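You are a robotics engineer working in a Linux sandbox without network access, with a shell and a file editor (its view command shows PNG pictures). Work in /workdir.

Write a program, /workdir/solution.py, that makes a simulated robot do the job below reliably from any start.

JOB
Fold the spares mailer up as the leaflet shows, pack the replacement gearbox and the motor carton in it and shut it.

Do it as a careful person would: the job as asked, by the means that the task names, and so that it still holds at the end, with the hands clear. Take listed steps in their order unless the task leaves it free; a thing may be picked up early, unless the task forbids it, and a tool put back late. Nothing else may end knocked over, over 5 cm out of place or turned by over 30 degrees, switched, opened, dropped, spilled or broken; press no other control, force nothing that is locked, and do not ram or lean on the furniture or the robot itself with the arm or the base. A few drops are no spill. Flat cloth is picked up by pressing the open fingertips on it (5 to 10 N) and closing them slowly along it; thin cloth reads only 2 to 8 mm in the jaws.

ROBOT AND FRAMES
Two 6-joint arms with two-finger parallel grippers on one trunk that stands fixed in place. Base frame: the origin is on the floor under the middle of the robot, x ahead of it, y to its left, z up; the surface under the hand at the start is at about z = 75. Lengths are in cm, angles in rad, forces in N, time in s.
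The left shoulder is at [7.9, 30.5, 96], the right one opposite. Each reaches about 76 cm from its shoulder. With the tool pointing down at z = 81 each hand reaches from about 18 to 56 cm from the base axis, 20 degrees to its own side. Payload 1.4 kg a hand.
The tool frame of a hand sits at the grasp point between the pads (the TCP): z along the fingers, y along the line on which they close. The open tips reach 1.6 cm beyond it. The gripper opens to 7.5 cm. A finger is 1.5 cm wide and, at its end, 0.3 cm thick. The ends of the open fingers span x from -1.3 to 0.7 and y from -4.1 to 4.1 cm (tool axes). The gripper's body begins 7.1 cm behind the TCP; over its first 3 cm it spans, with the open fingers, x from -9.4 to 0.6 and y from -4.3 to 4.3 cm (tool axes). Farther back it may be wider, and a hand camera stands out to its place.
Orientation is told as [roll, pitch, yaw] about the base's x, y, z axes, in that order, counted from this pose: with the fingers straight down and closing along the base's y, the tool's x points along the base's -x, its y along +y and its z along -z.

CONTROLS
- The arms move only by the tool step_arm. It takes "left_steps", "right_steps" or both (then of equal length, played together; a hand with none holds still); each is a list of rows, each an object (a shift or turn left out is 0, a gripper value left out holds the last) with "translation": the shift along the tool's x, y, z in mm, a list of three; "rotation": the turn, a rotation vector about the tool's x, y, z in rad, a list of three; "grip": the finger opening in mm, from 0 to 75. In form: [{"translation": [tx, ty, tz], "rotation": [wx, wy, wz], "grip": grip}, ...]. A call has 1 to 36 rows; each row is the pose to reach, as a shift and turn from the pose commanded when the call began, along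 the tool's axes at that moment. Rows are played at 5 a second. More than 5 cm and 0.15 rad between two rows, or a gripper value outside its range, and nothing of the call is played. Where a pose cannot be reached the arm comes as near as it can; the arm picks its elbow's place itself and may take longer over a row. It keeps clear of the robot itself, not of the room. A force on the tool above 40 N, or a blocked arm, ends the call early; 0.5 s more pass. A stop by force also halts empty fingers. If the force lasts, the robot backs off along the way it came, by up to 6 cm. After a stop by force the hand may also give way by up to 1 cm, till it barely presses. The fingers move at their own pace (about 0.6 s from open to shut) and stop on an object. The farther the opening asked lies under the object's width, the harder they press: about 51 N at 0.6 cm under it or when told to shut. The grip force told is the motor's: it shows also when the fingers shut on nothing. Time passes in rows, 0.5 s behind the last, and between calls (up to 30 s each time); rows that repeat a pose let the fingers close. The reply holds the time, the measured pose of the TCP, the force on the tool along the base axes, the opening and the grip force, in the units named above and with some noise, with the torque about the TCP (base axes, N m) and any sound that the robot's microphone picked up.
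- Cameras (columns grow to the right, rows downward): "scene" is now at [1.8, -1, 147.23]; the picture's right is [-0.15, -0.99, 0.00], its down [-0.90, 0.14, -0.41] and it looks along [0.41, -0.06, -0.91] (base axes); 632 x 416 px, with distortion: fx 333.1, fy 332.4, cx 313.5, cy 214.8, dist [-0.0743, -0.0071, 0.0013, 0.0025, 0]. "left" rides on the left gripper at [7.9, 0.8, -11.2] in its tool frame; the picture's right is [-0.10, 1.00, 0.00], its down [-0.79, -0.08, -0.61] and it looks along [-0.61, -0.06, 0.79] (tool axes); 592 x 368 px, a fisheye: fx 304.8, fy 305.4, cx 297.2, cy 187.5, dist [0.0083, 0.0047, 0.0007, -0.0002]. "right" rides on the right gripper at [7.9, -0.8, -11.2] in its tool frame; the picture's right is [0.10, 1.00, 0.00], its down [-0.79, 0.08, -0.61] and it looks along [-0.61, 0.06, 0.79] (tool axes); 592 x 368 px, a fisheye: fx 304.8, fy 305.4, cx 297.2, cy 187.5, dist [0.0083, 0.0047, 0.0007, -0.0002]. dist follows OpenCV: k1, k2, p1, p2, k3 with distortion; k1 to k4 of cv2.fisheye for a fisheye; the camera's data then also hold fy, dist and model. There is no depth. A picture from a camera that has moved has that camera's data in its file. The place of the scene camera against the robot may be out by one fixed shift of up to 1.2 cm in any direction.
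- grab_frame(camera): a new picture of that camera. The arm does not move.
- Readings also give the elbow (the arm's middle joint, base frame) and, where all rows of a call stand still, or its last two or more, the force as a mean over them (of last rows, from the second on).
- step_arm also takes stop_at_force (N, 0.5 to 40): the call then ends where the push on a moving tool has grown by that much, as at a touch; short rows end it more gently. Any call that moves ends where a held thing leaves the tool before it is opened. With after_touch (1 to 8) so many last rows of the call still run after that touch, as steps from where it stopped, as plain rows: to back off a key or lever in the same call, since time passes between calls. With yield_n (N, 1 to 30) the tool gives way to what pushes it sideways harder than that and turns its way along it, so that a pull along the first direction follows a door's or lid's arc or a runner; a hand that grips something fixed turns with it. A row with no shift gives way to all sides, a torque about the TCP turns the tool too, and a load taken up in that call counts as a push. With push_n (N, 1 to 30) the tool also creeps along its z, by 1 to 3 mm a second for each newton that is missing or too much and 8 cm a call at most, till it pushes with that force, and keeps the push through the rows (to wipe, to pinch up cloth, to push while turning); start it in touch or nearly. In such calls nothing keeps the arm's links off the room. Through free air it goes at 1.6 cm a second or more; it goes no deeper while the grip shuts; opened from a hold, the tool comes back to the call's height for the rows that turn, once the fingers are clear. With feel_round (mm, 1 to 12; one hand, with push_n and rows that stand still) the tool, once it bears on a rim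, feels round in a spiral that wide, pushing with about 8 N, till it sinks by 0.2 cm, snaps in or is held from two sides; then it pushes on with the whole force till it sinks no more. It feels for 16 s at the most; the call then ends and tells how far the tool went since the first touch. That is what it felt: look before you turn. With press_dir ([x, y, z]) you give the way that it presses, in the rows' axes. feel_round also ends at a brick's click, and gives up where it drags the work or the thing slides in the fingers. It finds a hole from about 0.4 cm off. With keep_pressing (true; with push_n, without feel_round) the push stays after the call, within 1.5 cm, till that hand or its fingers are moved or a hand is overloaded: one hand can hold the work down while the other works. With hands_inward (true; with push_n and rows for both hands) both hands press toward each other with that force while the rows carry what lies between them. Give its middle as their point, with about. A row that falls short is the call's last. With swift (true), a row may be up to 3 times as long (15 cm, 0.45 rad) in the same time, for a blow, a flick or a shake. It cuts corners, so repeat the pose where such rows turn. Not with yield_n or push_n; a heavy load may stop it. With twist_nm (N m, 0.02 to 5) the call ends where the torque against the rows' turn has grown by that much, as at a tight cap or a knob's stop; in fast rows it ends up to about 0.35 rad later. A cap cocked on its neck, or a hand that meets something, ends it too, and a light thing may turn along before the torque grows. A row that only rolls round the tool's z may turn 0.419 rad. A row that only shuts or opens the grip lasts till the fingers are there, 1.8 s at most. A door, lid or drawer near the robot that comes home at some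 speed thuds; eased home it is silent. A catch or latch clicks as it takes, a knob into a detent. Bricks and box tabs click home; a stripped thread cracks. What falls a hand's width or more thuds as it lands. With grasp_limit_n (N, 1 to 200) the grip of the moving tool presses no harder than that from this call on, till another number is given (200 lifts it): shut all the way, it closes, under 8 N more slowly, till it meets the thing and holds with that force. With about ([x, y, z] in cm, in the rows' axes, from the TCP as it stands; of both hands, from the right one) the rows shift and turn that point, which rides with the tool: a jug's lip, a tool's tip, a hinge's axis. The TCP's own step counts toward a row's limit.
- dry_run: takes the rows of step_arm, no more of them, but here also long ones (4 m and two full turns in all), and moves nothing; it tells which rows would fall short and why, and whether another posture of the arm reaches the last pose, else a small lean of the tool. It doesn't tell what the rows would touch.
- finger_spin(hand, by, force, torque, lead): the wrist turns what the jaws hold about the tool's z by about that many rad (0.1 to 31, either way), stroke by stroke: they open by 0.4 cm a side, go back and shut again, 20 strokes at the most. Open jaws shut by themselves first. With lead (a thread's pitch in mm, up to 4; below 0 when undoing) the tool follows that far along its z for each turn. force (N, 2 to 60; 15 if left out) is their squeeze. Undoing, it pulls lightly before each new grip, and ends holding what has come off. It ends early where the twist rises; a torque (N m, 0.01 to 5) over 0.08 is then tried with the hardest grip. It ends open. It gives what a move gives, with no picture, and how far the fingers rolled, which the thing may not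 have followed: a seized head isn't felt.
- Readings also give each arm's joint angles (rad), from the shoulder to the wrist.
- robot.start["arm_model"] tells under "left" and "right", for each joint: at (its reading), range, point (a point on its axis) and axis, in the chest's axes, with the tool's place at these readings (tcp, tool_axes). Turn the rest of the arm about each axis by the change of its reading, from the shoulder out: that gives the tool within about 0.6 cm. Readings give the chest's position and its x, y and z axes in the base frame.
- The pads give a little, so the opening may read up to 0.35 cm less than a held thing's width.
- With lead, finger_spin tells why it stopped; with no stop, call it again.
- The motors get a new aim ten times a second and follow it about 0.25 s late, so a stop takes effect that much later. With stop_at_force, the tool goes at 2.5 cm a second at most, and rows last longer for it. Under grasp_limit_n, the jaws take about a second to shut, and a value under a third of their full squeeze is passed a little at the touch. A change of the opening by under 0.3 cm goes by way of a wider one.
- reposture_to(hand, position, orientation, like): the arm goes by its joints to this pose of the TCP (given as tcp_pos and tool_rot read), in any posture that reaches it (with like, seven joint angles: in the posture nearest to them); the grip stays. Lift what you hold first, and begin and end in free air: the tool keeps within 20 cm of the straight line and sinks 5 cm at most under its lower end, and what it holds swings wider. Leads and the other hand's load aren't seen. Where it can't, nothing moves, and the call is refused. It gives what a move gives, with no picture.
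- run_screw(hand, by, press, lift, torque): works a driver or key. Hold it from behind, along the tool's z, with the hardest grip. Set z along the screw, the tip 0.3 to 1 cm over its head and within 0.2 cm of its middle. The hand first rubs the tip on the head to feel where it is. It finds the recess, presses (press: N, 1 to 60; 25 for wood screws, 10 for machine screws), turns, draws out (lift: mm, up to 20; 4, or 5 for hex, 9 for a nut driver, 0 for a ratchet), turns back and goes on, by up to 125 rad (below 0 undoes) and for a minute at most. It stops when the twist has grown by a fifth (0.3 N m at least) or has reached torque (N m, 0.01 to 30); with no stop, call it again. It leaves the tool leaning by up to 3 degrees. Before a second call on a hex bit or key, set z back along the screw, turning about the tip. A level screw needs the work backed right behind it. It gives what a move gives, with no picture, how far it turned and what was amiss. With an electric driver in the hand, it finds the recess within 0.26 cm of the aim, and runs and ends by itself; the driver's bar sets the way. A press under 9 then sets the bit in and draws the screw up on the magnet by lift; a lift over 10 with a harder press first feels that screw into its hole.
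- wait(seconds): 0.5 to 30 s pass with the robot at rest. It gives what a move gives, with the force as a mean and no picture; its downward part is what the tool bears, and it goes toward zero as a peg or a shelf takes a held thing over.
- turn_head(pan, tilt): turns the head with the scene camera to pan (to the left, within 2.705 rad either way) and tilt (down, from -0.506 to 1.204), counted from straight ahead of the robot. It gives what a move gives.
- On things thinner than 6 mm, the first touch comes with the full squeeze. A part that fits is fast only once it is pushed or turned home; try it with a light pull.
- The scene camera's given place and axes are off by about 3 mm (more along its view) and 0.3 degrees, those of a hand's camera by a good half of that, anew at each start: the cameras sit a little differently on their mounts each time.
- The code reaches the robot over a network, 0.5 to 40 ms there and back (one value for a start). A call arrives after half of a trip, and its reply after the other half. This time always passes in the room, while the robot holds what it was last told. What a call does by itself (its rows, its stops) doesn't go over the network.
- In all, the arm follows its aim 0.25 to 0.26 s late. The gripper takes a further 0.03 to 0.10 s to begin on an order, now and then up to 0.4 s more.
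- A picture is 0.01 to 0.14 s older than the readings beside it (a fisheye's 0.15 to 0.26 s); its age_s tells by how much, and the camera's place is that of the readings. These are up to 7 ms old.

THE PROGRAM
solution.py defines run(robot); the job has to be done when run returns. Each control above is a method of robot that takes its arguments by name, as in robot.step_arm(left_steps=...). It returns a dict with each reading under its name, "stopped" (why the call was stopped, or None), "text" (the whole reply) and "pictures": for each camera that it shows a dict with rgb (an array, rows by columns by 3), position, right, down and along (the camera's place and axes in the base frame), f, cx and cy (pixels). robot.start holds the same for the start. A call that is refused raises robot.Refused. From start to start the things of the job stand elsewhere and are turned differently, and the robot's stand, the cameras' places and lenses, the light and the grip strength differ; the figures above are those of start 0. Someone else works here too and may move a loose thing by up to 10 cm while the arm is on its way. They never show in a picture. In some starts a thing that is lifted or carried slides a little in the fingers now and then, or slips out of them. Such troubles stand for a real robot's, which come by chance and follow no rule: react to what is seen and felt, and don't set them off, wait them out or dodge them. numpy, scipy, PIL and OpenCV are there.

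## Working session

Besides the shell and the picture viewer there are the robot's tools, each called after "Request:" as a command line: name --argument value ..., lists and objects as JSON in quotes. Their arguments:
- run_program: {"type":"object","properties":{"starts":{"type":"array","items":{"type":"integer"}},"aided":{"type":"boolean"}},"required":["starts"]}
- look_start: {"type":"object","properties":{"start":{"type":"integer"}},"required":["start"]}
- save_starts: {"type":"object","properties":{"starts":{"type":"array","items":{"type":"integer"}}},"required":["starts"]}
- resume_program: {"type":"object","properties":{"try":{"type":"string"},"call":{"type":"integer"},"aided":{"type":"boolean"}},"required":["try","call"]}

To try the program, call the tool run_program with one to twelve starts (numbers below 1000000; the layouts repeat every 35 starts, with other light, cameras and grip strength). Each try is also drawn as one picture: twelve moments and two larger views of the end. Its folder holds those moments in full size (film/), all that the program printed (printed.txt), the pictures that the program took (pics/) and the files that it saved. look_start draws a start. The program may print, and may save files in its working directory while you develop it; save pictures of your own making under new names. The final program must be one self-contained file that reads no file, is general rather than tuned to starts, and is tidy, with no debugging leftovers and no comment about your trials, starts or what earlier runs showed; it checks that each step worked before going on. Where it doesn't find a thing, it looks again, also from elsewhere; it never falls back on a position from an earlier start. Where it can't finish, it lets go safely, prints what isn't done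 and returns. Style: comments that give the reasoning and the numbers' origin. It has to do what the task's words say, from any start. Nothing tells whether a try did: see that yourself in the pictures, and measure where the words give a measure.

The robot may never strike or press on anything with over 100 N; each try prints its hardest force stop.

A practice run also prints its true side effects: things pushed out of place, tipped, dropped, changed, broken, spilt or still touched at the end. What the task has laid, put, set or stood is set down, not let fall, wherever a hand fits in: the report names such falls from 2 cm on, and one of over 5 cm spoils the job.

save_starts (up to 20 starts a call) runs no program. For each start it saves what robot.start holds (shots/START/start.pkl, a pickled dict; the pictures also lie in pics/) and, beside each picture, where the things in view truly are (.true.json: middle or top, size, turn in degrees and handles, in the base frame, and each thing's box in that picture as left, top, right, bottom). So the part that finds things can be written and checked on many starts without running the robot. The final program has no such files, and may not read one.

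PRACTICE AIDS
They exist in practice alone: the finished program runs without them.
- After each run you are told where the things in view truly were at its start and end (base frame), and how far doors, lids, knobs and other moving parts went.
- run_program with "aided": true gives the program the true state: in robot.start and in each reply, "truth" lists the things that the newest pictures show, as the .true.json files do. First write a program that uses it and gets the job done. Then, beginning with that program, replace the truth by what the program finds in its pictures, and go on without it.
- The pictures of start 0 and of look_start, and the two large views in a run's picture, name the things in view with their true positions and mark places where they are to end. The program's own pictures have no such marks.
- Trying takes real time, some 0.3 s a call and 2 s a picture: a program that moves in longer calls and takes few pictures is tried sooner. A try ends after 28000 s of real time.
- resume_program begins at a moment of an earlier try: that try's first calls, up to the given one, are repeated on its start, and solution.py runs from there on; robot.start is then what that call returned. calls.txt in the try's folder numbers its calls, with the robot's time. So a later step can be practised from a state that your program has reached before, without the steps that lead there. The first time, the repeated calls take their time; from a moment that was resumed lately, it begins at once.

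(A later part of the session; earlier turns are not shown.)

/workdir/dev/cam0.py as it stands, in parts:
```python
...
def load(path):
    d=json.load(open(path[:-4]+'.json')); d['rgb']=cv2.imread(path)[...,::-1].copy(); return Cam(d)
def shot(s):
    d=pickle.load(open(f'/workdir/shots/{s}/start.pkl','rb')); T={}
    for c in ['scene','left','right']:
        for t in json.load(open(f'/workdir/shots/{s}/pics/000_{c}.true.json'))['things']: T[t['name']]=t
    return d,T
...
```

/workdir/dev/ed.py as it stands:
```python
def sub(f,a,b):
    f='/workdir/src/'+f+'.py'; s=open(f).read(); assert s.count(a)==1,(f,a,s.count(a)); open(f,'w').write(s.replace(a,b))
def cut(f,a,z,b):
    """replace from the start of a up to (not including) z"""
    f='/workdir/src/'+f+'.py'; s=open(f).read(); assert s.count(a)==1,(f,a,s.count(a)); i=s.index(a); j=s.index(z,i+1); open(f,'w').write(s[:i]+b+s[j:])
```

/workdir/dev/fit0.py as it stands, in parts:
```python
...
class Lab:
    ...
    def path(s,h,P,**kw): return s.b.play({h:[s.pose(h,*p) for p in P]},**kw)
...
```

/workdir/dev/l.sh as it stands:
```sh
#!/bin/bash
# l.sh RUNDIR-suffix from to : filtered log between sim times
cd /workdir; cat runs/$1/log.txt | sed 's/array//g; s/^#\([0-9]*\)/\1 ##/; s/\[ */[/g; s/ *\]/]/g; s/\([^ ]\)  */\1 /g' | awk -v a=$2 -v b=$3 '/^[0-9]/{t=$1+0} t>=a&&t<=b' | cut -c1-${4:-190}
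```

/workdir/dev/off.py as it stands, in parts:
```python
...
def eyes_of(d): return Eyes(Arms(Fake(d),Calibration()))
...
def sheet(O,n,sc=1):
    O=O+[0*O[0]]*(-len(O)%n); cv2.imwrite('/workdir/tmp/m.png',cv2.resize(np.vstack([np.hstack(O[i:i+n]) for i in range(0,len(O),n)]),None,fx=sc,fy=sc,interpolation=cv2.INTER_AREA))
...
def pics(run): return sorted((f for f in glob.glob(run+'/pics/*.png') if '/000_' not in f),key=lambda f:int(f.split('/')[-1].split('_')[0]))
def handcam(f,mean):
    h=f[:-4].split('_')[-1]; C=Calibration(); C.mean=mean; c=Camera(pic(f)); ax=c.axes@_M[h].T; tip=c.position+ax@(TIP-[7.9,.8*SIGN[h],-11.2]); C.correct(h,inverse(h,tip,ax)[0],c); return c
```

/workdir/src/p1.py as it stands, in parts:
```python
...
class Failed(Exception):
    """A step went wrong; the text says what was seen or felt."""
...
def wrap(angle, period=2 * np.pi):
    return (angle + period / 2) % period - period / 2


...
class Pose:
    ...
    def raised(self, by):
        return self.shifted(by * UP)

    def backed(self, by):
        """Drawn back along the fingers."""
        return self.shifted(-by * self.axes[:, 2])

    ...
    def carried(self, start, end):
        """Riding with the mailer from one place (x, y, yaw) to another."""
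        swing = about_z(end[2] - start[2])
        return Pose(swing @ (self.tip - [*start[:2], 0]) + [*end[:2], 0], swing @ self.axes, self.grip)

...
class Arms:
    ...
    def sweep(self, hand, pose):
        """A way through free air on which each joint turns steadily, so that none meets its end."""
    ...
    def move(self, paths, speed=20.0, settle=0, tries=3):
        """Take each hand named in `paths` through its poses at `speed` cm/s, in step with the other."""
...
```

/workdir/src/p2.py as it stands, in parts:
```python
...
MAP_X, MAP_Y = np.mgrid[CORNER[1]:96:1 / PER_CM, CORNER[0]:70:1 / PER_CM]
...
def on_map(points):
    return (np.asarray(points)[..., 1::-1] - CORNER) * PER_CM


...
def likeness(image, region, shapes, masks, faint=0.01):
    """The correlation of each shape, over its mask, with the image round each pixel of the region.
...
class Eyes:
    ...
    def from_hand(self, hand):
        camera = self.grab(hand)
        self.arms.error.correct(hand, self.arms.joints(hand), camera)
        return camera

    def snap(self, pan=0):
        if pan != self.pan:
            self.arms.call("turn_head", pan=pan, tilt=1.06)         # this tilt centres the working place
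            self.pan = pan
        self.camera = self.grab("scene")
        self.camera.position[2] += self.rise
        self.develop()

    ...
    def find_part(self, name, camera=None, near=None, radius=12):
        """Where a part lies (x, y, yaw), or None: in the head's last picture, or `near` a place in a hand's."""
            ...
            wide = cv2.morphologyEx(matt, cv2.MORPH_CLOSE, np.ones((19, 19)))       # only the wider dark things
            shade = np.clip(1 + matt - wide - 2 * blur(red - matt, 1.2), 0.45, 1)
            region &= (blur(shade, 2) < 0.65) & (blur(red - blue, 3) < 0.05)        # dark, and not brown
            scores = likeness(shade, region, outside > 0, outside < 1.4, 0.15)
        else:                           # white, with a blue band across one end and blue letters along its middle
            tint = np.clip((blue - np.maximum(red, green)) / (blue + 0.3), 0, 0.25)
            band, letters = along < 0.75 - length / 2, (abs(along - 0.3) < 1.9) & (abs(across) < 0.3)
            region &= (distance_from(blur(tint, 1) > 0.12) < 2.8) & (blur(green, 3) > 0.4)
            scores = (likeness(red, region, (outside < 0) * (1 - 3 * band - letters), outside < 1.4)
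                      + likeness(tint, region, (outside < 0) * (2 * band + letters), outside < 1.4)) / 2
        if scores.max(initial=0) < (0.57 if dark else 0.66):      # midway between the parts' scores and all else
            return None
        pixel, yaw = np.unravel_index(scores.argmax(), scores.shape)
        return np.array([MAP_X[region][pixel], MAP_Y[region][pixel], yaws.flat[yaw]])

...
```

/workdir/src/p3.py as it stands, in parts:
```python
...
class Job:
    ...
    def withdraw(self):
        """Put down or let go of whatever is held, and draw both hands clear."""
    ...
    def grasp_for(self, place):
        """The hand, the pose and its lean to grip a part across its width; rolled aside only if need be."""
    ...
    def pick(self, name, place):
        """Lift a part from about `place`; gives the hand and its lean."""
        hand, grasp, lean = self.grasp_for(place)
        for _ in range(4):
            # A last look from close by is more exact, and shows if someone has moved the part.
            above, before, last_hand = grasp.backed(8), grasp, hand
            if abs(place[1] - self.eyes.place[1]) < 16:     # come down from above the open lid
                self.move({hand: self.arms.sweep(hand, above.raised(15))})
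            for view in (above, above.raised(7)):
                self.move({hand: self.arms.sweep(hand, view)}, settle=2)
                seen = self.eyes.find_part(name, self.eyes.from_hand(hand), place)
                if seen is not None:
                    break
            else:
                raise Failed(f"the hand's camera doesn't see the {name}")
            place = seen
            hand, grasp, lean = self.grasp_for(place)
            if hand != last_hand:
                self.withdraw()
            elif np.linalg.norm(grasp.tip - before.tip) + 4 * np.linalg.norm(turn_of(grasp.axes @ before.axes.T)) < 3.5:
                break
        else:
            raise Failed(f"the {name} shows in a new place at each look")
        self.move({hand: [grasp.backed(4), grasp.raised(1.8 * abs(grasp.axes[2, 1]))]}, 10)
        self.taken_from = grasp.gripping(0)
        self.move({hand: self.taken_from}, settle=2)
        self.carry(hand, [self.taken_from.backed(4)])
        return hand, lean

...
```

View /workdir/tmp/m.png

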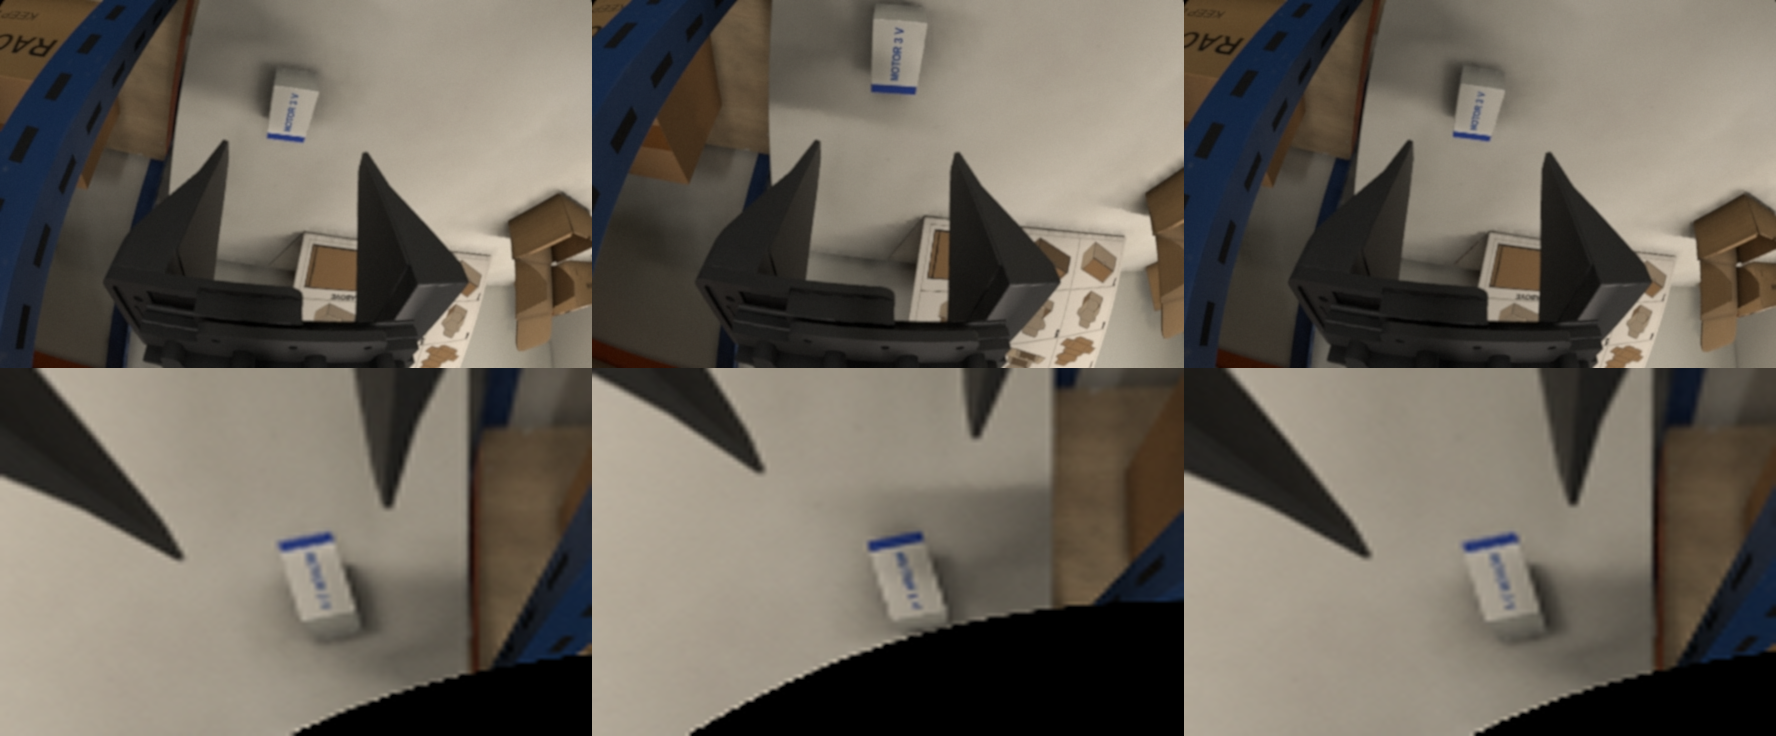

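```bash
cd /workdir && cat tmp/t_false.py; ls runs | sed 's/_start.*//' | sort | uniq -c | tail -15; cat dev/ed.py
```

```text
src=open('/workdir/dev/off.py').read().replace("exec(open(f'/workdir/src/{f}.py').read())","exec(re.sub('if scores.max.initial=0. < .*:','self.score=scores.max(initial=0)\\n        if scores.max(initial=0) < 0.3:',open(f'/workdir/src/{f}.py').read().replace('(MAP_X > self.edge) &','ONLY & (MAP_X > self.edge) &')))")
import re,os
exec(src)
if not os.path.exists('tmp/headset.pkl'):
  S=[]
  def keep(tag,d,E,name,c,st): S.append((tag,{k:v for k,v in d.items() if k!='truth'},dict(rise=E.rise,contrast=E.contrast,edge=E.edge,place=st[0],angle=st[1]),E.find_rack() or E.arms.rack,st[2],name,c))
  for s in range(35):
    d,T=shot(s); d['pictures']={'scene':d['pictures']['scene']}; E=eyes_of(d); E.pan=0
    try: E.find_blank()
    except Exception as e: print(s,e); continue
    off=(E.place-flat_pose(T))[:2]
    for n,k in zip(PARTS,('replacement gearbox','motor carton')): keep(f's{s}',d,E,n,T[k]['centre'][:2]+off,(E.place,E.angle,E.arms.error.mean))
  for run in sorted(glob.glob('runs/05[4-9]_*')+glob.glob('runs/06*')):
    R=pickle.load(open(run+'/rec.pkl','rb')); P=pics(run); t=0
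    e,E=next(recs(run)); E.place=None; E.backdrop[:]=False; E.find_blank(); seen=set(); off=(e['place']-e['true'][0])[:2]
    for l in open(run+'/log.txt'):
        m=re.match(r'#?(\d+) ',l)
        if m: t=int(m[1])
        m=re.match(r'\s+find (.*) head pic (\d+) (.*?) (\(\[.*)',l)
        if m:
            e=[e for e in R if e['reply']['t']<=t+.5][-1]; c,y=eval(m[4]); d=dict(e['reply'],pictures={'scene':pic(P[int(m[2])-1])})
            key=(m[1],round(d['pictures']['scene']['along'][1],1),tuple(np.round(c)),t>300)
            if key not in seen: seen.add(key); keep(run[6:].replace('_start','.'),d,E,m[1],c[:2]+off,(e['place'],e['angle'],e['mean']))
  pickle.dump(S,open('tmp/headset.pkl','wb'))
S=pickle.load(open('tmp/headset.pkl','rb'))
print({s[0]:float(s[2]['edge']) for s in S if s[0][0]!='s'})
for name in PARTS:
  TR=[];FA=[];MISS=[]
  for tag,d,st,rack,mean,n,c in S:
    if n!=name: continue
    E=eyes_of(d); E.arms.error.mean=mean; E.pan=0; E.__dict__.update(st); E.snap(); E.arms.rack=rack
    h=E.hidden.copy(); near=np.hypot(MAP_X-c[0],MAP_Y-c[1])
    ONLY=near<4; E.find_part(n); col,row=np.int32(on_map(c))
    (MISS if h[row,col] else TR).append((round(float(E.score),2),tag))
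    ONLY=near>10; r=E.find_part(n); FA.append((round(float(E.score),2),tag,r is not None and np.int32(r[:2]).tolist()))
  print(name,len(TR),'true',sorted(TR)[:8],'median',sorted(TR)[len(TR)//2],'\n hidden',sorted(MISS),'\n false',sorted(FA,key=lambda f:f[0])[-8:])
ONLY=True; d,T=shot(0); E=eyes_of(d); E.place=np.zeros(3)
for name in PARTS:
    o=[]
    for run,n,f,mean,p in pickle.load(open('tmp/handset.pkl','rb')):
        if n==name: r=E.find_part(n,handcam(f,mean),p+[2,1,0]); o.append((round(float(E.score),2),run[6:].replace('_start','.'),r is not None and round(float(np.hypot(*(r-p)[:2])),1)))
    print('hand',name,len(o),sorted(o)[:14])
      1 044
      1 045
      1 046
      1 047
      1 048
      1 049
      4 050
      6 051
      1 052
     12 053
     10 054
     12 055
     12 056
      8 057
     12 058
def sub(f,a,b):
    f='/workdir/src/'+f+'.py'; s=open(f).read(); assert s.count(a)==1,(f,a,s.count(a)); open(f,'w').write(s.replace(a,b))
def cut(f,a,z,b):
    """replace from the start of a up to (not including) z"""
    f='/workdir/src/'+f+'.py'; s=open(f).read(); assert s.count(a)==1,(f,a,s.count(a)); i=s.index(a); j=s.index(z,i+1); open(f,'w').write(s[:i]+b+s[j:])
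```

```bash
cd /workdir && cat > tmp/t_flip.py <<'E'
import re,os
src=open('/workdir/dev/off.py').read().replace("exec(open(f'/workdir/src/{f}.py').read())","exec(re.sub('if scores.max.initial=0. < .*:','self.score=scores.max(initial=0)\\n        if scores.max(initial=0) < 0.1:',open(f'/workdir/src/{f}.py').read().replace('(MAP_X > self.edge) &','ONLY & (MAP_X > self.edge) &')))")
exec(src)
if not os.path.exists('tmp/handset2.pkl'):
  H=[]
  for run in sorted(glob.glob('runs/05[3-9]_*')+glob.glob('runs/06*')):
    if not os.path.exists(run+'/rec.pkl'): continue
    R=pickle.load(open(run+'/rec.pkl','rb')); P=pics(run); t=0; last={}
    for l in open(run+'/log.txt'):
        m=re.match(r'#?(\d+) ',l)
        if m: t=int(m[1])
        m=re.match(r'\s+find (.*) (head|hand) pic (\d+) \[(.*?)\]',l)
        if m:
            p=np.array(m[4].split(),float)*[1,1,1/57.3]
            if m[2]=='head': last[m[1]]=p
            elif m[1] in last and len(P)>=int(m[3]):
                e=[e for e in R if e['reply']['t']<=t+.5][-1]; H.append((run,m[1],P[int(m[3])-1],e['mean'],last[m[1]]))
  pickle.dump(H,open('tmp/handset2.pkl','wb'))
name='motor carton'
def both(E,c,*a):
    global ONLY
    near=np.hypot(MAP_X-c[0],MAP_Y-c[1])
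    ONLY=near<2.2; E.find_part(name,*a); s=float(E.score)
    ONLY=(near>3)&(near<8); E.find_part(name,*a); f=float(E.score)
    ONLY=near>8; E.find_part(name,*a); return round(s,2),round(f,2),round(float(E.score),2)
def rep(o):
    print(len(o),'true',sorted((a[0],t) for a,t in o)[:8],'median',np.median([a[0] for a,t in o]),'\n margin',sorted((round(a[0]-a[1],2),t) for a,t in o)[:12],'\n false',sorted((a[2],t) for a,t in o)[-5:])
o=[]
for tag,d,st,rack,mean,n,c in pickle.load(open('tmp/headset.pkl','rb')):
    if n!=name: continue
    E=eyes_of(d); E.arms.error.mean=mean; E.pan=0; E.__dict__.update(st); E.snap(); E.arms.rack=rack
    col,row=np.int32(on_map(c))
    if not E.hidden[row,col]: o.append((both(E,c),tag))
print('HEAD'); rep(o)
d,T=shot(0); E=eyes_of(d); E.place=np.zeros(3); o=[]
for run,n,f,mean,p in pickle.load(open('tmp/handset2.pkl','rb')):
    if n==name: o.append((both(E,p,handcam(f,mean),p+[2,1,0]),run[6:].replace('_start','.')))
print('HAND'); rep(o)
E
time python3 tmp/t_flip.py
```

```text
HEAD
88 true [(0.62, 's17'), (0.7, 's13'), (0.72, 's6'), (0.81, 's10'), (0.81, 's25'), (0.81, 's29'), (0.82, '54.3'), (0.82, '55.18')] median 0.87 
 margin [(-0.02, 's13'), (0.11, 's21'), (0.13, '54.21'), (0.13, 's10'), (0.13, 's17'), (0.13, 's34'), (0.13, 's4'), (0.14, '55.18'), (0.14, 's29'), (0.15, '54.18'), (0.15, 's18'), (0.15, 's22')] 
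 false [(0.58, 's8'), (0.59, '54.3'), (0.59, '54.3'), (0.59, '54.3'), (0.6, 's1')]
HAND
114 true [(0.19, '58.137'), (0.33, '58.137'), (0.71, '54.12'), (0.71, '58.132'), (0.72, '58.132'), (0.72, '58.132'), (0.72, '58.132'), (0.73, '54.12')] median 0.82 
 margin [(-0.58, '58.137'), (-0.35, '58.137'), (-0.01, '58.132'), (-0.01, '58.132'), (-0.01, '58.132'), (0.0, '58.132'), (0.01, '58.132'), (0.02, '54.12'), (0.02, '54.12'), (0.02, '54.12'), (0.03, '54.12'), (0.03, '55.12')] 
 false [(0.52, '58.110'), (0.53, '56.57'), (0.56, '55.43'), (0.56, '58.113'), (0.57, '58.114')]
real	0m34.288s
user	1m3.532s
sys	0m3.332s
```

```bash
cd /workdir && cp src/p2.py tmp/p2.bak && grep -n "find motor" runs/058_start137/log.txt && python3 - <<'E'
exec(open('dev/ed.py').read())
sub('p2',"""            scores = (likeness(red, region, (outside < 0) * (1 - 3 * band - letters), outside < 1.4)
                      + likeness(tint, region, (outside < 0) * (2 * band + letters), outside < 1.4)) / 2
""","""            # The top may be as light as the table; then only the letters tell on which side of the band it lies.
            scores = (0.4 * likeness(red, region, (outside < 0) * (1 - 3 * band - letters), outside < 1.4)
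                      + 0.4 * likeness(tint, region, (outside < 0) * (2 * band + letters), outside < 1.4)
                      + 0.2 * likeness(tint, region, letters, (outside < 0.5) & (along > -1.2)))
""")
E
python3 tmp/t_flip.py
```

```text
13:   find motor carton head pic 12 [ 39.5 -17.5 327. ] None
26:   find motor carton head pic 16 [ 39.5 -17.5 327. ] None
28:   find motor carton hand pic 17 [ 45.2 -14.8 321. ] None
30:   find motor carton hand pic 18 [ 45.5 -14.8 321. ] None
41:   find motor carton head pic 21 [ 53.8 -26.2 357. ] None
288:   find motor carton head pic 61 [ 54.  -26.2 357. ] None
290:   find motor carton hand pic 62 [ 54.  -25.8   0. ] None
HEAD
88 true [(0.61, 's17'), (0.7, 's6'), (0.71, 's13'), (0.78, 's1'), (0.78, 's10'), (0.78, 's29'), (0.79, '55.18'), (0.79, '55.36')] median 0.85 
 margin [(0.13, 's13'), (0.17, 's17'), (0.22, 's21'), (0.23, 's10'), (0.24, '54.21'), (0.24, 's18'), (0.24, 's29'), (0.25, '55.18'), (0.26, '54.18'), (0.26, '55.10'), (0.26, 's34'), (0.26, 's4')] 
 false [(0.49, 's1'), (0.49, 's14'), (0.49, 's18'), (0.49, 's30'), (0.49, 's34')]
HAND
114 true [(0.15, '58.137'), (0.27, '58.137'), (0.71, '54.12'), (0.73, '54.12'), (0.73, '54.12'), (0.73, '58.132'), (0.73, '58.132'), (0.74, '54.12')] median 0.82 
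 margin [(-0.61, '58.137'), (-0.43, '58.137'), (0.15, '58.132'), (0.15, '58.132'), (0.16, '58.132'), (0.16, '58.132'), (0.17, '54.12'), (0.17, '54.12'), (0.17, '54.12'), (0.17, '55.37'), (0.17, '58.132'), (0.18, '54.12')] 
 false [(0.48, '56.57'), (0.48, '58.106'), (0.48, '58.128'), (0.49, '55.44'), (0.51, '55.44')]
```

```bash
cd /workdir && python3 - <<'E'
exec(open('dev/ed.py').read())
sub('p2',"""        if scores.max(initial=0) < (0.57 if dark else 0.66):      # midway between the parts' scores and all else
""","""        if scores.max(initial=0) < 0.58:    # a part scores 0.7 or more, shadows and the leaflet's print about 0.5
""")
cut('p3',"            above, before, last_hand = grasp.backed(8), grasp, hand","        else:\n            raise Failed(f\"the {name} shows in a new place","""            above = grasp.backed(8)
            if abs(place[1] - self.eyes.place[1]) < 16:     # come down from above the open lid
                self.move({hand: self.arms.sweep(hand, above.raised(15))})
            for view in (above, above.raised(7)):
                self.move({hand: self.arms.sweep(hand, view)}, settle=2)
                seen = self.eyes.find_part(name, self.eyes.from_hand(hand), place)
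                if seen is not None:
                    break
            else:
                raise Failed(f"the hand's camera doesn't see the {name}")
            seen[2] = place[2] + wrap(seen[2] - place[2], np.pi)
            if np.linalg.norm((seen - place) * [1, 1, 5]) < 1.2:
                grasp = grasp.carried(place, seen)
                break
            place, last_hand = seen, hand
            hand, grasp, lean = self.grasp_for(place)
            if hand != last_hand:
                self.withdraw()
""")
E
dev/l.sh 058_start114 55 135 150; echo; dev/l.sh 058_start128 318 376 150
```

```text
58 calibrate+5: L[13.2 0.3 5.8]F[1 1 1]w7.43 R[10.9 0.1 5.8]F[0 -1 0]w7.48 | 
59 calibrate+5: L[15.1 -4.8 6.]F[1 1 1]w7.43 R[12.8 -4.9 6.1]F[-1 0 -1]w7.48 | 
61 calibrate+5: L[13.1 2.1 6.1]F[1 1 0]w7.43 R[10.9 1.9 6.2]F[-2 0 -1]w7.48 | 
63 calibrate+7>park: L[37. 14.3 27.]F[0 1 1]w0.00 R[34.8 13.9 26.7]F[0 1 2]w0.00 | 
63 look call 57 pic 30 cost 8 at [43.2 -1.2] 359 
63 look call 58 pic 31 cost 8 at [43.2 -1.2] 359 
63 ## call 58 long_walls 
66 long_walls+2: L[20.1 2. 23.]F[0 0 0]w0.00 R[20.2 2.1 23.1]F[-1 0 -1]w0.00 | 
69 kink_lid+6: R[0.1 0.1 0.4]F[0 0 -15]w0.00 L[26.9 0.1 6.2]F[0 0 -1]w0.00 | 
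70 kink_lid+8: L[25.9 -0.1 1.8]F[0 0 -2]w0.00 | 
73 kink_lid+9: L[24.6 0. 0.3]F[-7 0 -5]w0.00 R[-0. 0.2 0.4]F[-3 0 -15]w0.00 | 
74 kink_lid+17: L[24.1 -0. 4.7]F[-7 0 2]w0.00 | 
76 kink_lid+17: L[22.5 0. 8.8]F[-6 0 1]w0.00 | 
77 kink_lid+17: L[17.5 -0.3 11.8]F[-1 0 1]w0.00 | 
79 kink_lid+20: L[26.3 0. 3.2]F[0 0 -1]w0.00 R[0.2 0.1 0.4]F[0 0 -15]w0.00 | 
82 front_wall+3: R[13.2 2.4 3.2]F[-1 0 -1]w0.00 L[11.9 2.5 3.3]F[-1 0 -1]w0.00 | 
84 front_wall+6: L[12. 2.4 0.6]F[-1 0 -5]w0.00 | 
85 front_wall+7: R[9.3 2.6 1.3]F[-1 0 -1]w0.00 | 
89 front_wall+8: L[2.2 2.6 0.2]F[-1 0 -15]w0.00 | 
90 crank+19: R[7.6 2.3 3.5]F[0 0 0]w0.00 | 
91 crank+19: R[5.5 2.8 4.8]F[1 0 1]w0.00 | 
92 crank+19: R[3.2 2.6 4.9]F[0 0 -1]w0.00 | 
93 crank+19: R[2. 2.9 3.2]F[-1 0 -1]w0.00 | 
94 crank+19: R[0.9 3.1 2.]F[-1 0 -1]w0.00 | 
95 front_wall+10: R[1.5 3.9 0.5]F[-4 0 -9]w0.00 | 
95 look call 77 pic 32 cost 6 at [43. -1.3] 360 F:4
   ! FAILED check+4 the front wall stays at 4 degrees
97 withdraw+3: L[2.1 2.1 0.8]F[-1 0 -1]w0.00 R[1.2 3.6 0.8]F[0 0 -1]w0.00 | 
99 withdraw+12: L[7.1 3.7 4.9]F[2 0 1]w0.00 | 
101 withdraw+13: L[7.2 3.8 23.]F[0 0 1]w0.00 | 
102 withdraw+12: R[6.5 4.9 4.9]F[2 1 1]w0.00 | 
104 withdraw+13: R[6.6 5.1 22.8]F[2 0 1]w0.00 | 
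107 withdraw+14>park: L[37. 14.1 27.]F[0 1 1]w0.00 R[34.8 13.5 27.4]F[0 -1 -2]w0.00 | 
107 look call 84 pic 33 cost 6 at [43. -1.3] 360 F:8 B:5 LID:-2
109 long_walls+2: L[20.2 1.9 23.]F[0 0 0]w0.00 R[20.1 2. 22.8]F[0 1 1]w0.00 | 
112 kink_lid+6: R[0.1 0. 0.4]F[0 0 -16]w0.00 L[26.8 0.1 6.1]F[0 0 -1]w0.00 | 
113 kink_lid+8: L[25.8 -0. 1.8]F[0 0 -1]w0.00 | 
116 kink_lid+9: L[24.7 -0.1 0.3]F[-7 0 -6]w0.00 R[-0. 0. 0.4]F[-4 0 -16]w0.00 | 
117 kink_lid+17: L[24.1 -0.1 4.8]F[-6 1 2]w0.00 | 
118 kink_lid+17: L[22.3 -0.1 8.9]F[-6 0 0]w0.00 | 
120 kink_lid+17: L[19.3 -0.1 12.1]F[-5 0 -1]w0.00 | 
122 kink_lid+20: L[26.2 0.1 3.1]F[0 0 0]w0.00 R[0.2 0. 0.4]F[-1 0 -16]w0.00 | 
125 front_wall+3: R[12.9 2.1 3.2]F[0 0 0]w0.00 L[12. 2.5 3.2]F[0 0 -1]w0.00 | 
127 front_wall+6: L[12.1 2.5 0.6]F[-1 -1 -6]w0.00 | 
128 front_wall+7: R[9. 2.4 1.3]F[0 0 0]w0.00 | 
132 front_wall+8: L[2.2 2.6 0.4]F[-2 -1 -16]w0.00 | 
132 crank+19: R[9.1 2.2 1.7]F[-2 1 3]w0.00 | 
133 crank+19: R[8.5 2.3 2.7]F[-4 1 3]w0.00 | 
134 crank+19: R[7.3 2.3 3.7]F[-4 0 2]w0.00 | 
135 crank+19: R[6.5 2.4 3.8]F[-5 0 1]w0.00 | 

318 ears+13: R[14.8 1.3 1.8]F[1 1 2]w0.00 | 
318 look call 241 pic 56 cost 4 at [43.6 -0.6] 271 B:74 rfe:87 rbe:87
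318 ## call 241 ears('left',) 
320 let_go+4: L[3.7 5.1 3.9]F[0 0 -1]w0.25 | 
321 let_go+5: L[3.7 5. 3.9]F[0 0 -1]w3.46 | 
325 let_go+6: L[17.9 3.6 10.9]F[1 0 1]w0.00 | 
329 hold+11: R[6.8 5.2 8.9]F[0 0 -1]w3.49 | 
330 hold+12: R[3.5 4.9 3.7]F[0 0 1]w3.49 | 
331 hold+13: R[3.5 4.8 3.7]F[0 0 1]w0.23 | 
331 look call 248 pic 57 cost 6 at [43.9 -0.9] 269 
333 hold+20: R[3.6 5.1 3.4]F[0 0 -10]w0.23 | 
334 ears+3: L[16.9 -7.2 2.1]F[-1 0 0]w0.00 | 
336 ears+9: L[12.2 -4.7 1.6]F[-1 0 0]w0.00 | 
336 crank+19: L[11. -2.8 1.4]F[-1 -1 0]w0.00 | 
337 crank+19: L[9.5 -1.6 1.7]F[0 0 0]w0.00 | 
338 crank+19: L[7.7 -2.1 2.]F[-1 -1 -1]w0.00 | 
340 crank+19: L[6. -3.2 2.3]F[0 -1 0]w0.00 | 
353 ears+13: L[14.9 -1.2 1.9]F[1 0 2]w0.00 | 
354 ears+9: L[11.6 4.6 1.3]F[1 1 2]w0.00 | 
355 crank+19: L[10.8 3.8 1.2]F[0 0 2]w0.00 | 
356 crank+19: L[10.4 2.8 1.4]F[-1 -1 1]w0.00 | 
357 crank+19: L[9.2 2.1 1.5]F[-1 0 0]w0.00 | 
358 crank+19: L[8.2 2. 1.4]F[-2 0 -1]w0.00 | 
359 crank+19: L[6.8 2.6 1.5]F[-2 2 0]w0.00 | 
360 crank+19: L[6.3 3. 1.6]F[-1 2 0]w0.00 | 
374 ears+13: L[14.7 0.9 1.9]F[1 1 3]w0.00 | 
374 look call 267 pic 58 cost 6 at [43.8 -1.1] 269 
   ! FAILED check+4 the left front ear stays at 0 degrees
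376 withdraw+3: L[14.7 1. 1.9]F[0 0 0]w0.00 R[3.4 4.9 3.7]F[-1 0 -1]w0.23 | 
```

```bash
cd /workdir && dev/l.sh 058_start173 345 385 150;  dev/l.sh 058_start173 408 440 150
```

```text
350 _play+27: L[4.1 4.6 3.7]F[-1 0 -12]w0.24 R[8.1 0. 3.]F[0 1 1]w0.88 | 
350 roll+26: R[8.1 0. 3.]F[0 1 1]w0.88 | 
   ! 351.5 call 219 ['heard: click']
352 roll+29: R[8.2 0.2 2.5]F[0 0 -6]w0.95 | 
353 roll+30: R[8.2 0.1 2.6]F[0 0 0]w0.95 | 
354 roll+32: R[8.2 0.2 2.6]F[0 1 1]w3.55 | 
356 roll+33: R[17. 2.9 10.2]F[-1 0 -1]w3.55 | 
356 look call 223 pic 48 cost 8 at [41.5 1.4] 270 B:80 LID:3 ro:88 rt:80 ri:100
356 ## call 223 side_wall('left',) 
358 let_go+4: L[3.5 4.6 3.8]F[0 0 -1]w0.24 | 
359 let_go+5: L[3.5 4.6 3.8]F[0 0 -1]w3.54 | 
363 let_go+6: L[17.9 4. 10.9]F[1 0 1]w0.00 | 
367 hold+11: R[6.9 5.2 8.9]F[0 0 -1]w3.50 | 
368 hold+12: R[3.6 5. 3.9]F[-1 -1 -1]w3.50 | 
369 hold+13: R[3.5 4.9 4.]F[0 0 -1]w0.26 | 
369 look call 230 pic 49 cost 1 at [41.6 1.4] 268 
371 hold+20: R[3.8 5. 3.7]F[0 0 -12]w0.26 | 
373 roll+5: L[24. 1.4 1.9]F[0 0 0]w0.00 | 
374 roll+7: R[4.2 5. 4.2]F[0 0 1]w0.27 | 
376 roll+8: L[18.9 1.6 1.2]F[1 0 0]w0.00 | 
377 roll+9: R[3.4 4.9 3.9]F[1 0 -12]w0.26 | 
380 roll+17: L[7.9 0.3 9.9]F[0 0 0]w0.00 | 
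381 roll+23: L[9. 0.3 8.]F[-1 -1 -2]w6.48 | 
382 roll+23: L[8.1 0.7 6.2]F[0 -1 -1]w6.48 | 
382 roll+23: L[8. 0.2 5.4]F[-1 -1 -2]w6.48 | 
383 roll+23: L[7.7 0.2 4.5]F[0 -1 -1]w5.47 | 
384 roll+23: L[7.6 0.3 4.]F[0 0 -1]w4.17 | 
385 roll+23: L[8. 0.4 3.5]F[0 0 -1]w3.16 | 
412 hold+11: R[6.8 5.2 8.9]F[0 0 -1]w3.50 | 
413 hold+12: R[3.6 5.1 3.9]F[-1 0 -1]w3.50 | 
414 hold+13: R[3.6 5. 3.9]F[-1 0 -1]w0.26 | 
414 look call 260 pic 52 cost 1 at [41.7 1.7] 267 
416 hold+20: R[3.8 5. 3.7]F[0 0 -12]w0.26 | 
419 roll+5: L[23.9 1.6 1.9]F[0 0 0]w0.00 | 
421 roll+7: R[4.2 4.7 4.4]F[-1 0 -1]w0.26 | 
422 roll+8: L[19. 1.5 1.3]F[0 -1 0]w0.00 | 
424 roll+9: R[3.9 4.9 3.7]F[-1 0 -12]w0.26 | 
427 roll+17: L[8.4 0.3 9.6]F[0 0 0]w0.00 | 
428 roll+23: L[9.7 0. 7.9]F[-3 -1 -2]w6.48 | 
429 roll+23: L[7.8 0.1 6.8]F[-2 0 -2]w6.48 | 
429 roll+23: L[7.5 0.1 5.7]F[-1 0 -2]w6.49 | 
431 roll+23: L[7.3 0.1 4.9]F[-1 0 -3]w5.51 | 
432 roll+23: L[7. -0. 4.5]F[1 -1 -4]w4.22 | 
433 roll+23: L[7.5 -0. 3.7]F[1 0 -3]w3.21 | 
434 roll+23: L[7.8 0.2 2.7]F[2 0 -3]w2.43 | 
   ! 435.5 call 274 ['stopped in row 6 (left hand): the held thing left the tool; the commanded pose is now the measured one']
439 _play+27: L[8.4 0.1 2.7]F[0 1 2]w0.94 R[3.9 4.9 3.7]F[-1 0 -12]w0.26 | 
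439 roll+26: L[8.4 0.1 2.7]F[0 1 2]w0.94 | 
   ! 441.1 call 278 ['heard: click']
```

```bash
cd /workdir && for D in runs/05[67]*; do grep -E "roll\+7" $D/log.txt | sed 's/\[ */[/g; s/\([^ ]\)  */\1 /g' | cut -c1-110; done; echo; grep -h -E "roll\+7" runs/058*/log.txt | sed 's/\[ */[/g; s/\([^ ]\)  */\1 /g' | awk '{print $5}' | cut -c1-3 | sort | tr '\n' ' '
```

```text
253 roll+7: L[3.8 4.7 4.7]F[-2 0 -2]w0.27 | M[42.3, 0.4, 76.3] -88.0 t6 lo=3 lt=2
371 roll+7: R[3.9 4.8 4.4]F[-1 0 0]w0.27 | M[42.8, 0.3, 76.1] -90.0 t6
253 roll+7: R[3.9 4.8 4.7]F[-2 0 -2]w0.25 | M[42.3, -0.4, 76.3] -91.0 t6 ro=3 rt=2
368 roll+7: L[3.9 4.9 4.5]F[-1 0 -1]w0.25 | M[42.6, -0.1, 76.1] -89.0 t6
239 roll+7: L[3.8 5. 4.6]F[-2 0 -2]w0.27 | M[42.2, 1.2, 76.2] -88.0 t5 lo=3 lt=2
352 roll+7: R[3.9 4.7 4.6]F[-1 0 -1]w0.27 | M[42.5, 1.0, 76.1] -90.0 t6
248 roll+7: L[4.2 4.7 4.5]F[-3 0 -2]w0.25 | M[42.4, 1.9, 76.2] -88.0 t5 lo=3 lt=2
365 roll+7: R[4.2 4.6 4.4]F[-1 0 0]w0.24 | M[42.7, 1.7, 76.1] -91.0 t6
266 roll+7: R[3.8 4.8 4.6]F[-2 0 -2]w0.26 | M[41.8, -0.2, 76.4] -92.0 t6 ro=3 rt=3
381 roll+7: L[3.9 5. 4.5]F[-1 0 -1]w0.26 | M[42.4, -0.2, 76.1] -90.0 t6
271 roll+7: L[4. 4.7 4.7]F[-2 0 -2]w0.25 | M[42.5, 0.9, 76.4] -88.0 t6 lo=3 lt=3
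384 roll+7: R[3.8 4.7 4.5]F[0 0 0]w0.23 | M[42.6, 0.6, 76.2] -90.0 t7
253 roll+7: L[4.1 4.8 4.6]F[-2 -1 -2]w0.24 | M[41.6, 0.8, 76.3] -88.0 t6 lo=3 lt=2
366 roll+7: R[4. 4.9 4.5]F[-1 0 -1]w0.27 | M[42.0, 0.5, 76.1] -90.0 t6
243 roll+7: L[4. 4.7 4.6]F[-2 0 -1]w0.27 | M[41.9, 1.1, 76.1] -88.0 t5 lo=3
361 roll+7: R[3.5 4.9 4.4]F[0 0 1]w0.25 | M[42.1, 1.1, 76.1] -90.0 t6
267 roll+7: R[3.9 4.8 4.7]F[-2 0 -2]w0.25 | M[42.0, -1.2, 76.3] -93.0 t6 ro=3 rt=2
383 roll+7: L[3.8 4.7 4.4]F[-1 0 0]w0.25 | M[42.2, -1.0, 76.1] -91.0 t6
247 roll+7: L[4.1 4.6 4.7]F[-2 0 -2]w0.26 | M[41.9, 0.3, 76.5] -89.0 t7 lo=3 lt=3
366 roll+7: R[4.1 4.8 4.6]F[-2 0 -2]w0.26 | M[42.2, 0.2, 76.2] -91.0 t6
249 roll+7: L[4.1 4.8 4.6]F[-2 0 -2]w0.24 | M[42.1, 2.9, 76.1] -89.0 t6 lo=6
364 roll+7: R[3.8 5. 4.4]F[-1 0 0]w0.24 | M[42.7, 2.7, 76.1] -91.0 t6
269 roll+7: L[4. 4.8 4.7]F[-3 0 -2]w0.25 | M[42.4, -0.1, 76.4] -89.0 t6 lo=3 lt=3
384 roll+7: R[3.9 4.8 4.5]F[-1 -1 -1]w0.25 | M[42.7, -0.2, 76.2] -91.0 t7
317 roll+7: R[4. 4.8 4.4]F[-1 0 0]w0.25 | M[41.9, 0.6, 76.1] -91.0 t6 ro=6
362 roll+7: L[4. 4.8 4.3]F[-1 0 0]w0.25 | M[41.7, 0.8, 76.1] -89.0 t6
297 roll+7: L[3.8 4.8 4.4]F[-1 0 0]w0.26 | M[42.1, -0.8, 76.1] -90.0 t6 lo=6
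342 roll+7: R[3.7 4.6 4.5]F[-1 0 -1]w0.26 | M[42.2, -1.0, 76.1] -92.0 t6
302 roll+7: R[3.9 4.9 4.6]F[-2 0 -1]w0.25 | M[42.3, -0.6, 76.1] -92.0 t6 ro=6
344 roll+7: L[3.6 4.7 4.6]F[-1 0 -1]w0.25 | M[42.3, -0.2, 76.2] -90.0 t6
332 roll+7: L[4. 4.7 4.4]F[-1 0 -1]w0.26 | M[42.1, -0.9, 76.2] -90.0 t7 lo=6
376 roll+7: R[3.7 4.6 4.4]F[0 0 0]w0.26 | M[42.1, -1.3, 76.2] -92.0 t7
306 roll+7: R[3.6 4.7 4.6]F[-1 0 -1]w0.25 | M[42.0, 0.6, 76.1] -90.0 t6 ro=6
350 roll+7: L[3.7 4.7 4.4]F[-1 0 0]w0.25 | M[42.0, 0.8, 76.1] -88.0 t6
318 roll+7: L[3.9 4.8 4.6]F[-2 0 -1]w0.26 | M[42.2, 2.4, 76.1] -89.0 t6 lo=6
363 roll+7: R[3.8 4.7 4.5]F[-1 0 -1]w0.26 | M[42.2, 2.1, 76.1] -92.0 t6
312 roll+7: R[4. 4.9 4.3]F[-1 0 0]w0.26 | M[42.1, 3.1, 76.0] -90.0 t6 ro=6
357 roll+7: L[3.7 4.6 4.5]F[0 0 0]w0.26 | M[42.1, 3.2, 76.1] -88.0 t6
303 roll+7: R[4. 4.9 4.3]F[-1 0 0]w0.26 | M[42.1, 0.1, 76.1] -91.0 t6 ro=6
349 roll+7: L[3.7 4.9 4.5]F[-1 0 -1]w0.26 | M[42.1, 0.3, 76.2] -88.0 t6
```

```bash
cd /workdir && cat > tmp/t_v.py <<'E'
exec(open('/workdir/dev/off.py').read())
O=[]
for run,ks in (('runs/058_start128',(57,58,59,61)),('runs/058_start173',(49,50,52,53))):
    P=pics(run)
    for k in ks: O.append(cv2.resize(cv2.imread(P[k-1])[110:290,196:436],None,fx=2,fy=2,interpolation=cv2.INTER_CUBIC))
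sheet(O,4)
E
python3 tmp/t_v.py; dev/l.sh 058_start128 383 445 150
```

```text
383 withdraw+13: R[7.3 5.2 22.6]F[1 1 3]w1.75 | 
386 withdraw+14>park: L[36.6 15.4 26.9]F[0 0 1]w0.00 R[35.3 13.9 27.2]F[0 0 0]w0.00 | 
386 look call 274 pic 59 cost 3 at [43.8 -1.] 269 
392 hold+11: R[6.7 5.2 8.8]F[0 0 0]w3.49 | 
393 hold+12: R[3.5 5.1 3.7]F[0 0 0]w3.49 | 
394 hold+13: R[3.4 5. 3.8]F[0 0 0]w0.25 | 
394 look call 278 pic 60 cost 3 at [43.8 -1.1] 267 
396 hold+20: R[3.6 5.1 3.6]F[0 0 -11]w0.25 | 
399 ears+3: L[16.9 -7.3 1.9]F[0 -1 0]w0.00 | 
400 ears+9: L[12.1 -4.8 1.7]F[0 1 0]w0.00 | 
401 crank+19: L[11.2 -3.4 1.6]F[-1 1 0]w0.00 | 
402 crank+19: L[10.4 -2. 1.6]F[-1 0 0]w0.00 | 
403 crank+19: L[8.9 -1.4 1.9]F[-3 -2 -2]w0.00 | 
404 crank+19: L[6.8 -2. 2.4]F[-2 -2 -2]w0.00 | 
405 crank+19: L[6.1 -3.1 2.5]F[-1 -2 -2]w0.00 | 
418 ears+13: L[14.8 -1. 1.7]F[1 1 2]w0.00 | 
419 ears+9: L[11.6 4.1 1.8]F[1 1 1]w0.00 | 
420 crank+19: L[10.2 2.3 2.2]F[1 1 1]w0.00 | 
421 crank+19: L[8.3 1.8 1.9]F[0 0 0]w0.00 | 
423 crank+19: L[6.9 2.1 1.7]F[-1 1 0]w0.00 | 
424 crank+19: L[6.5 2.4 1.7]F[-1 1 -1]w0.00 | 
425 crank+19: L[6.3 2.7 1.7]F[-1 1 0]w0.00 | 
438 ears+13: L[14.7 1.3 1.7]F[2 2 3]w0.00 | 
438 look call 297 pic 61 cost 5 at [43.9 -1.2] 267 B:72 lfe:87 lbe:79
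438 ## call 297 side_wall('left',) 
439 hold+20: R[3.6 5.2 3.6]F[0 0 -12]w0.25 | 
442 side_wall+5: L[10.5 -10.7 9.8]F[0 0 0]w0.00 | 
443 side_wall+6: L[10.7 -4.8 10.1]F[0 0 0]w0.00 | 
445 side_wall+7: L[16. -8.5 9.1]F[0 0 0]w0.00 | 
```

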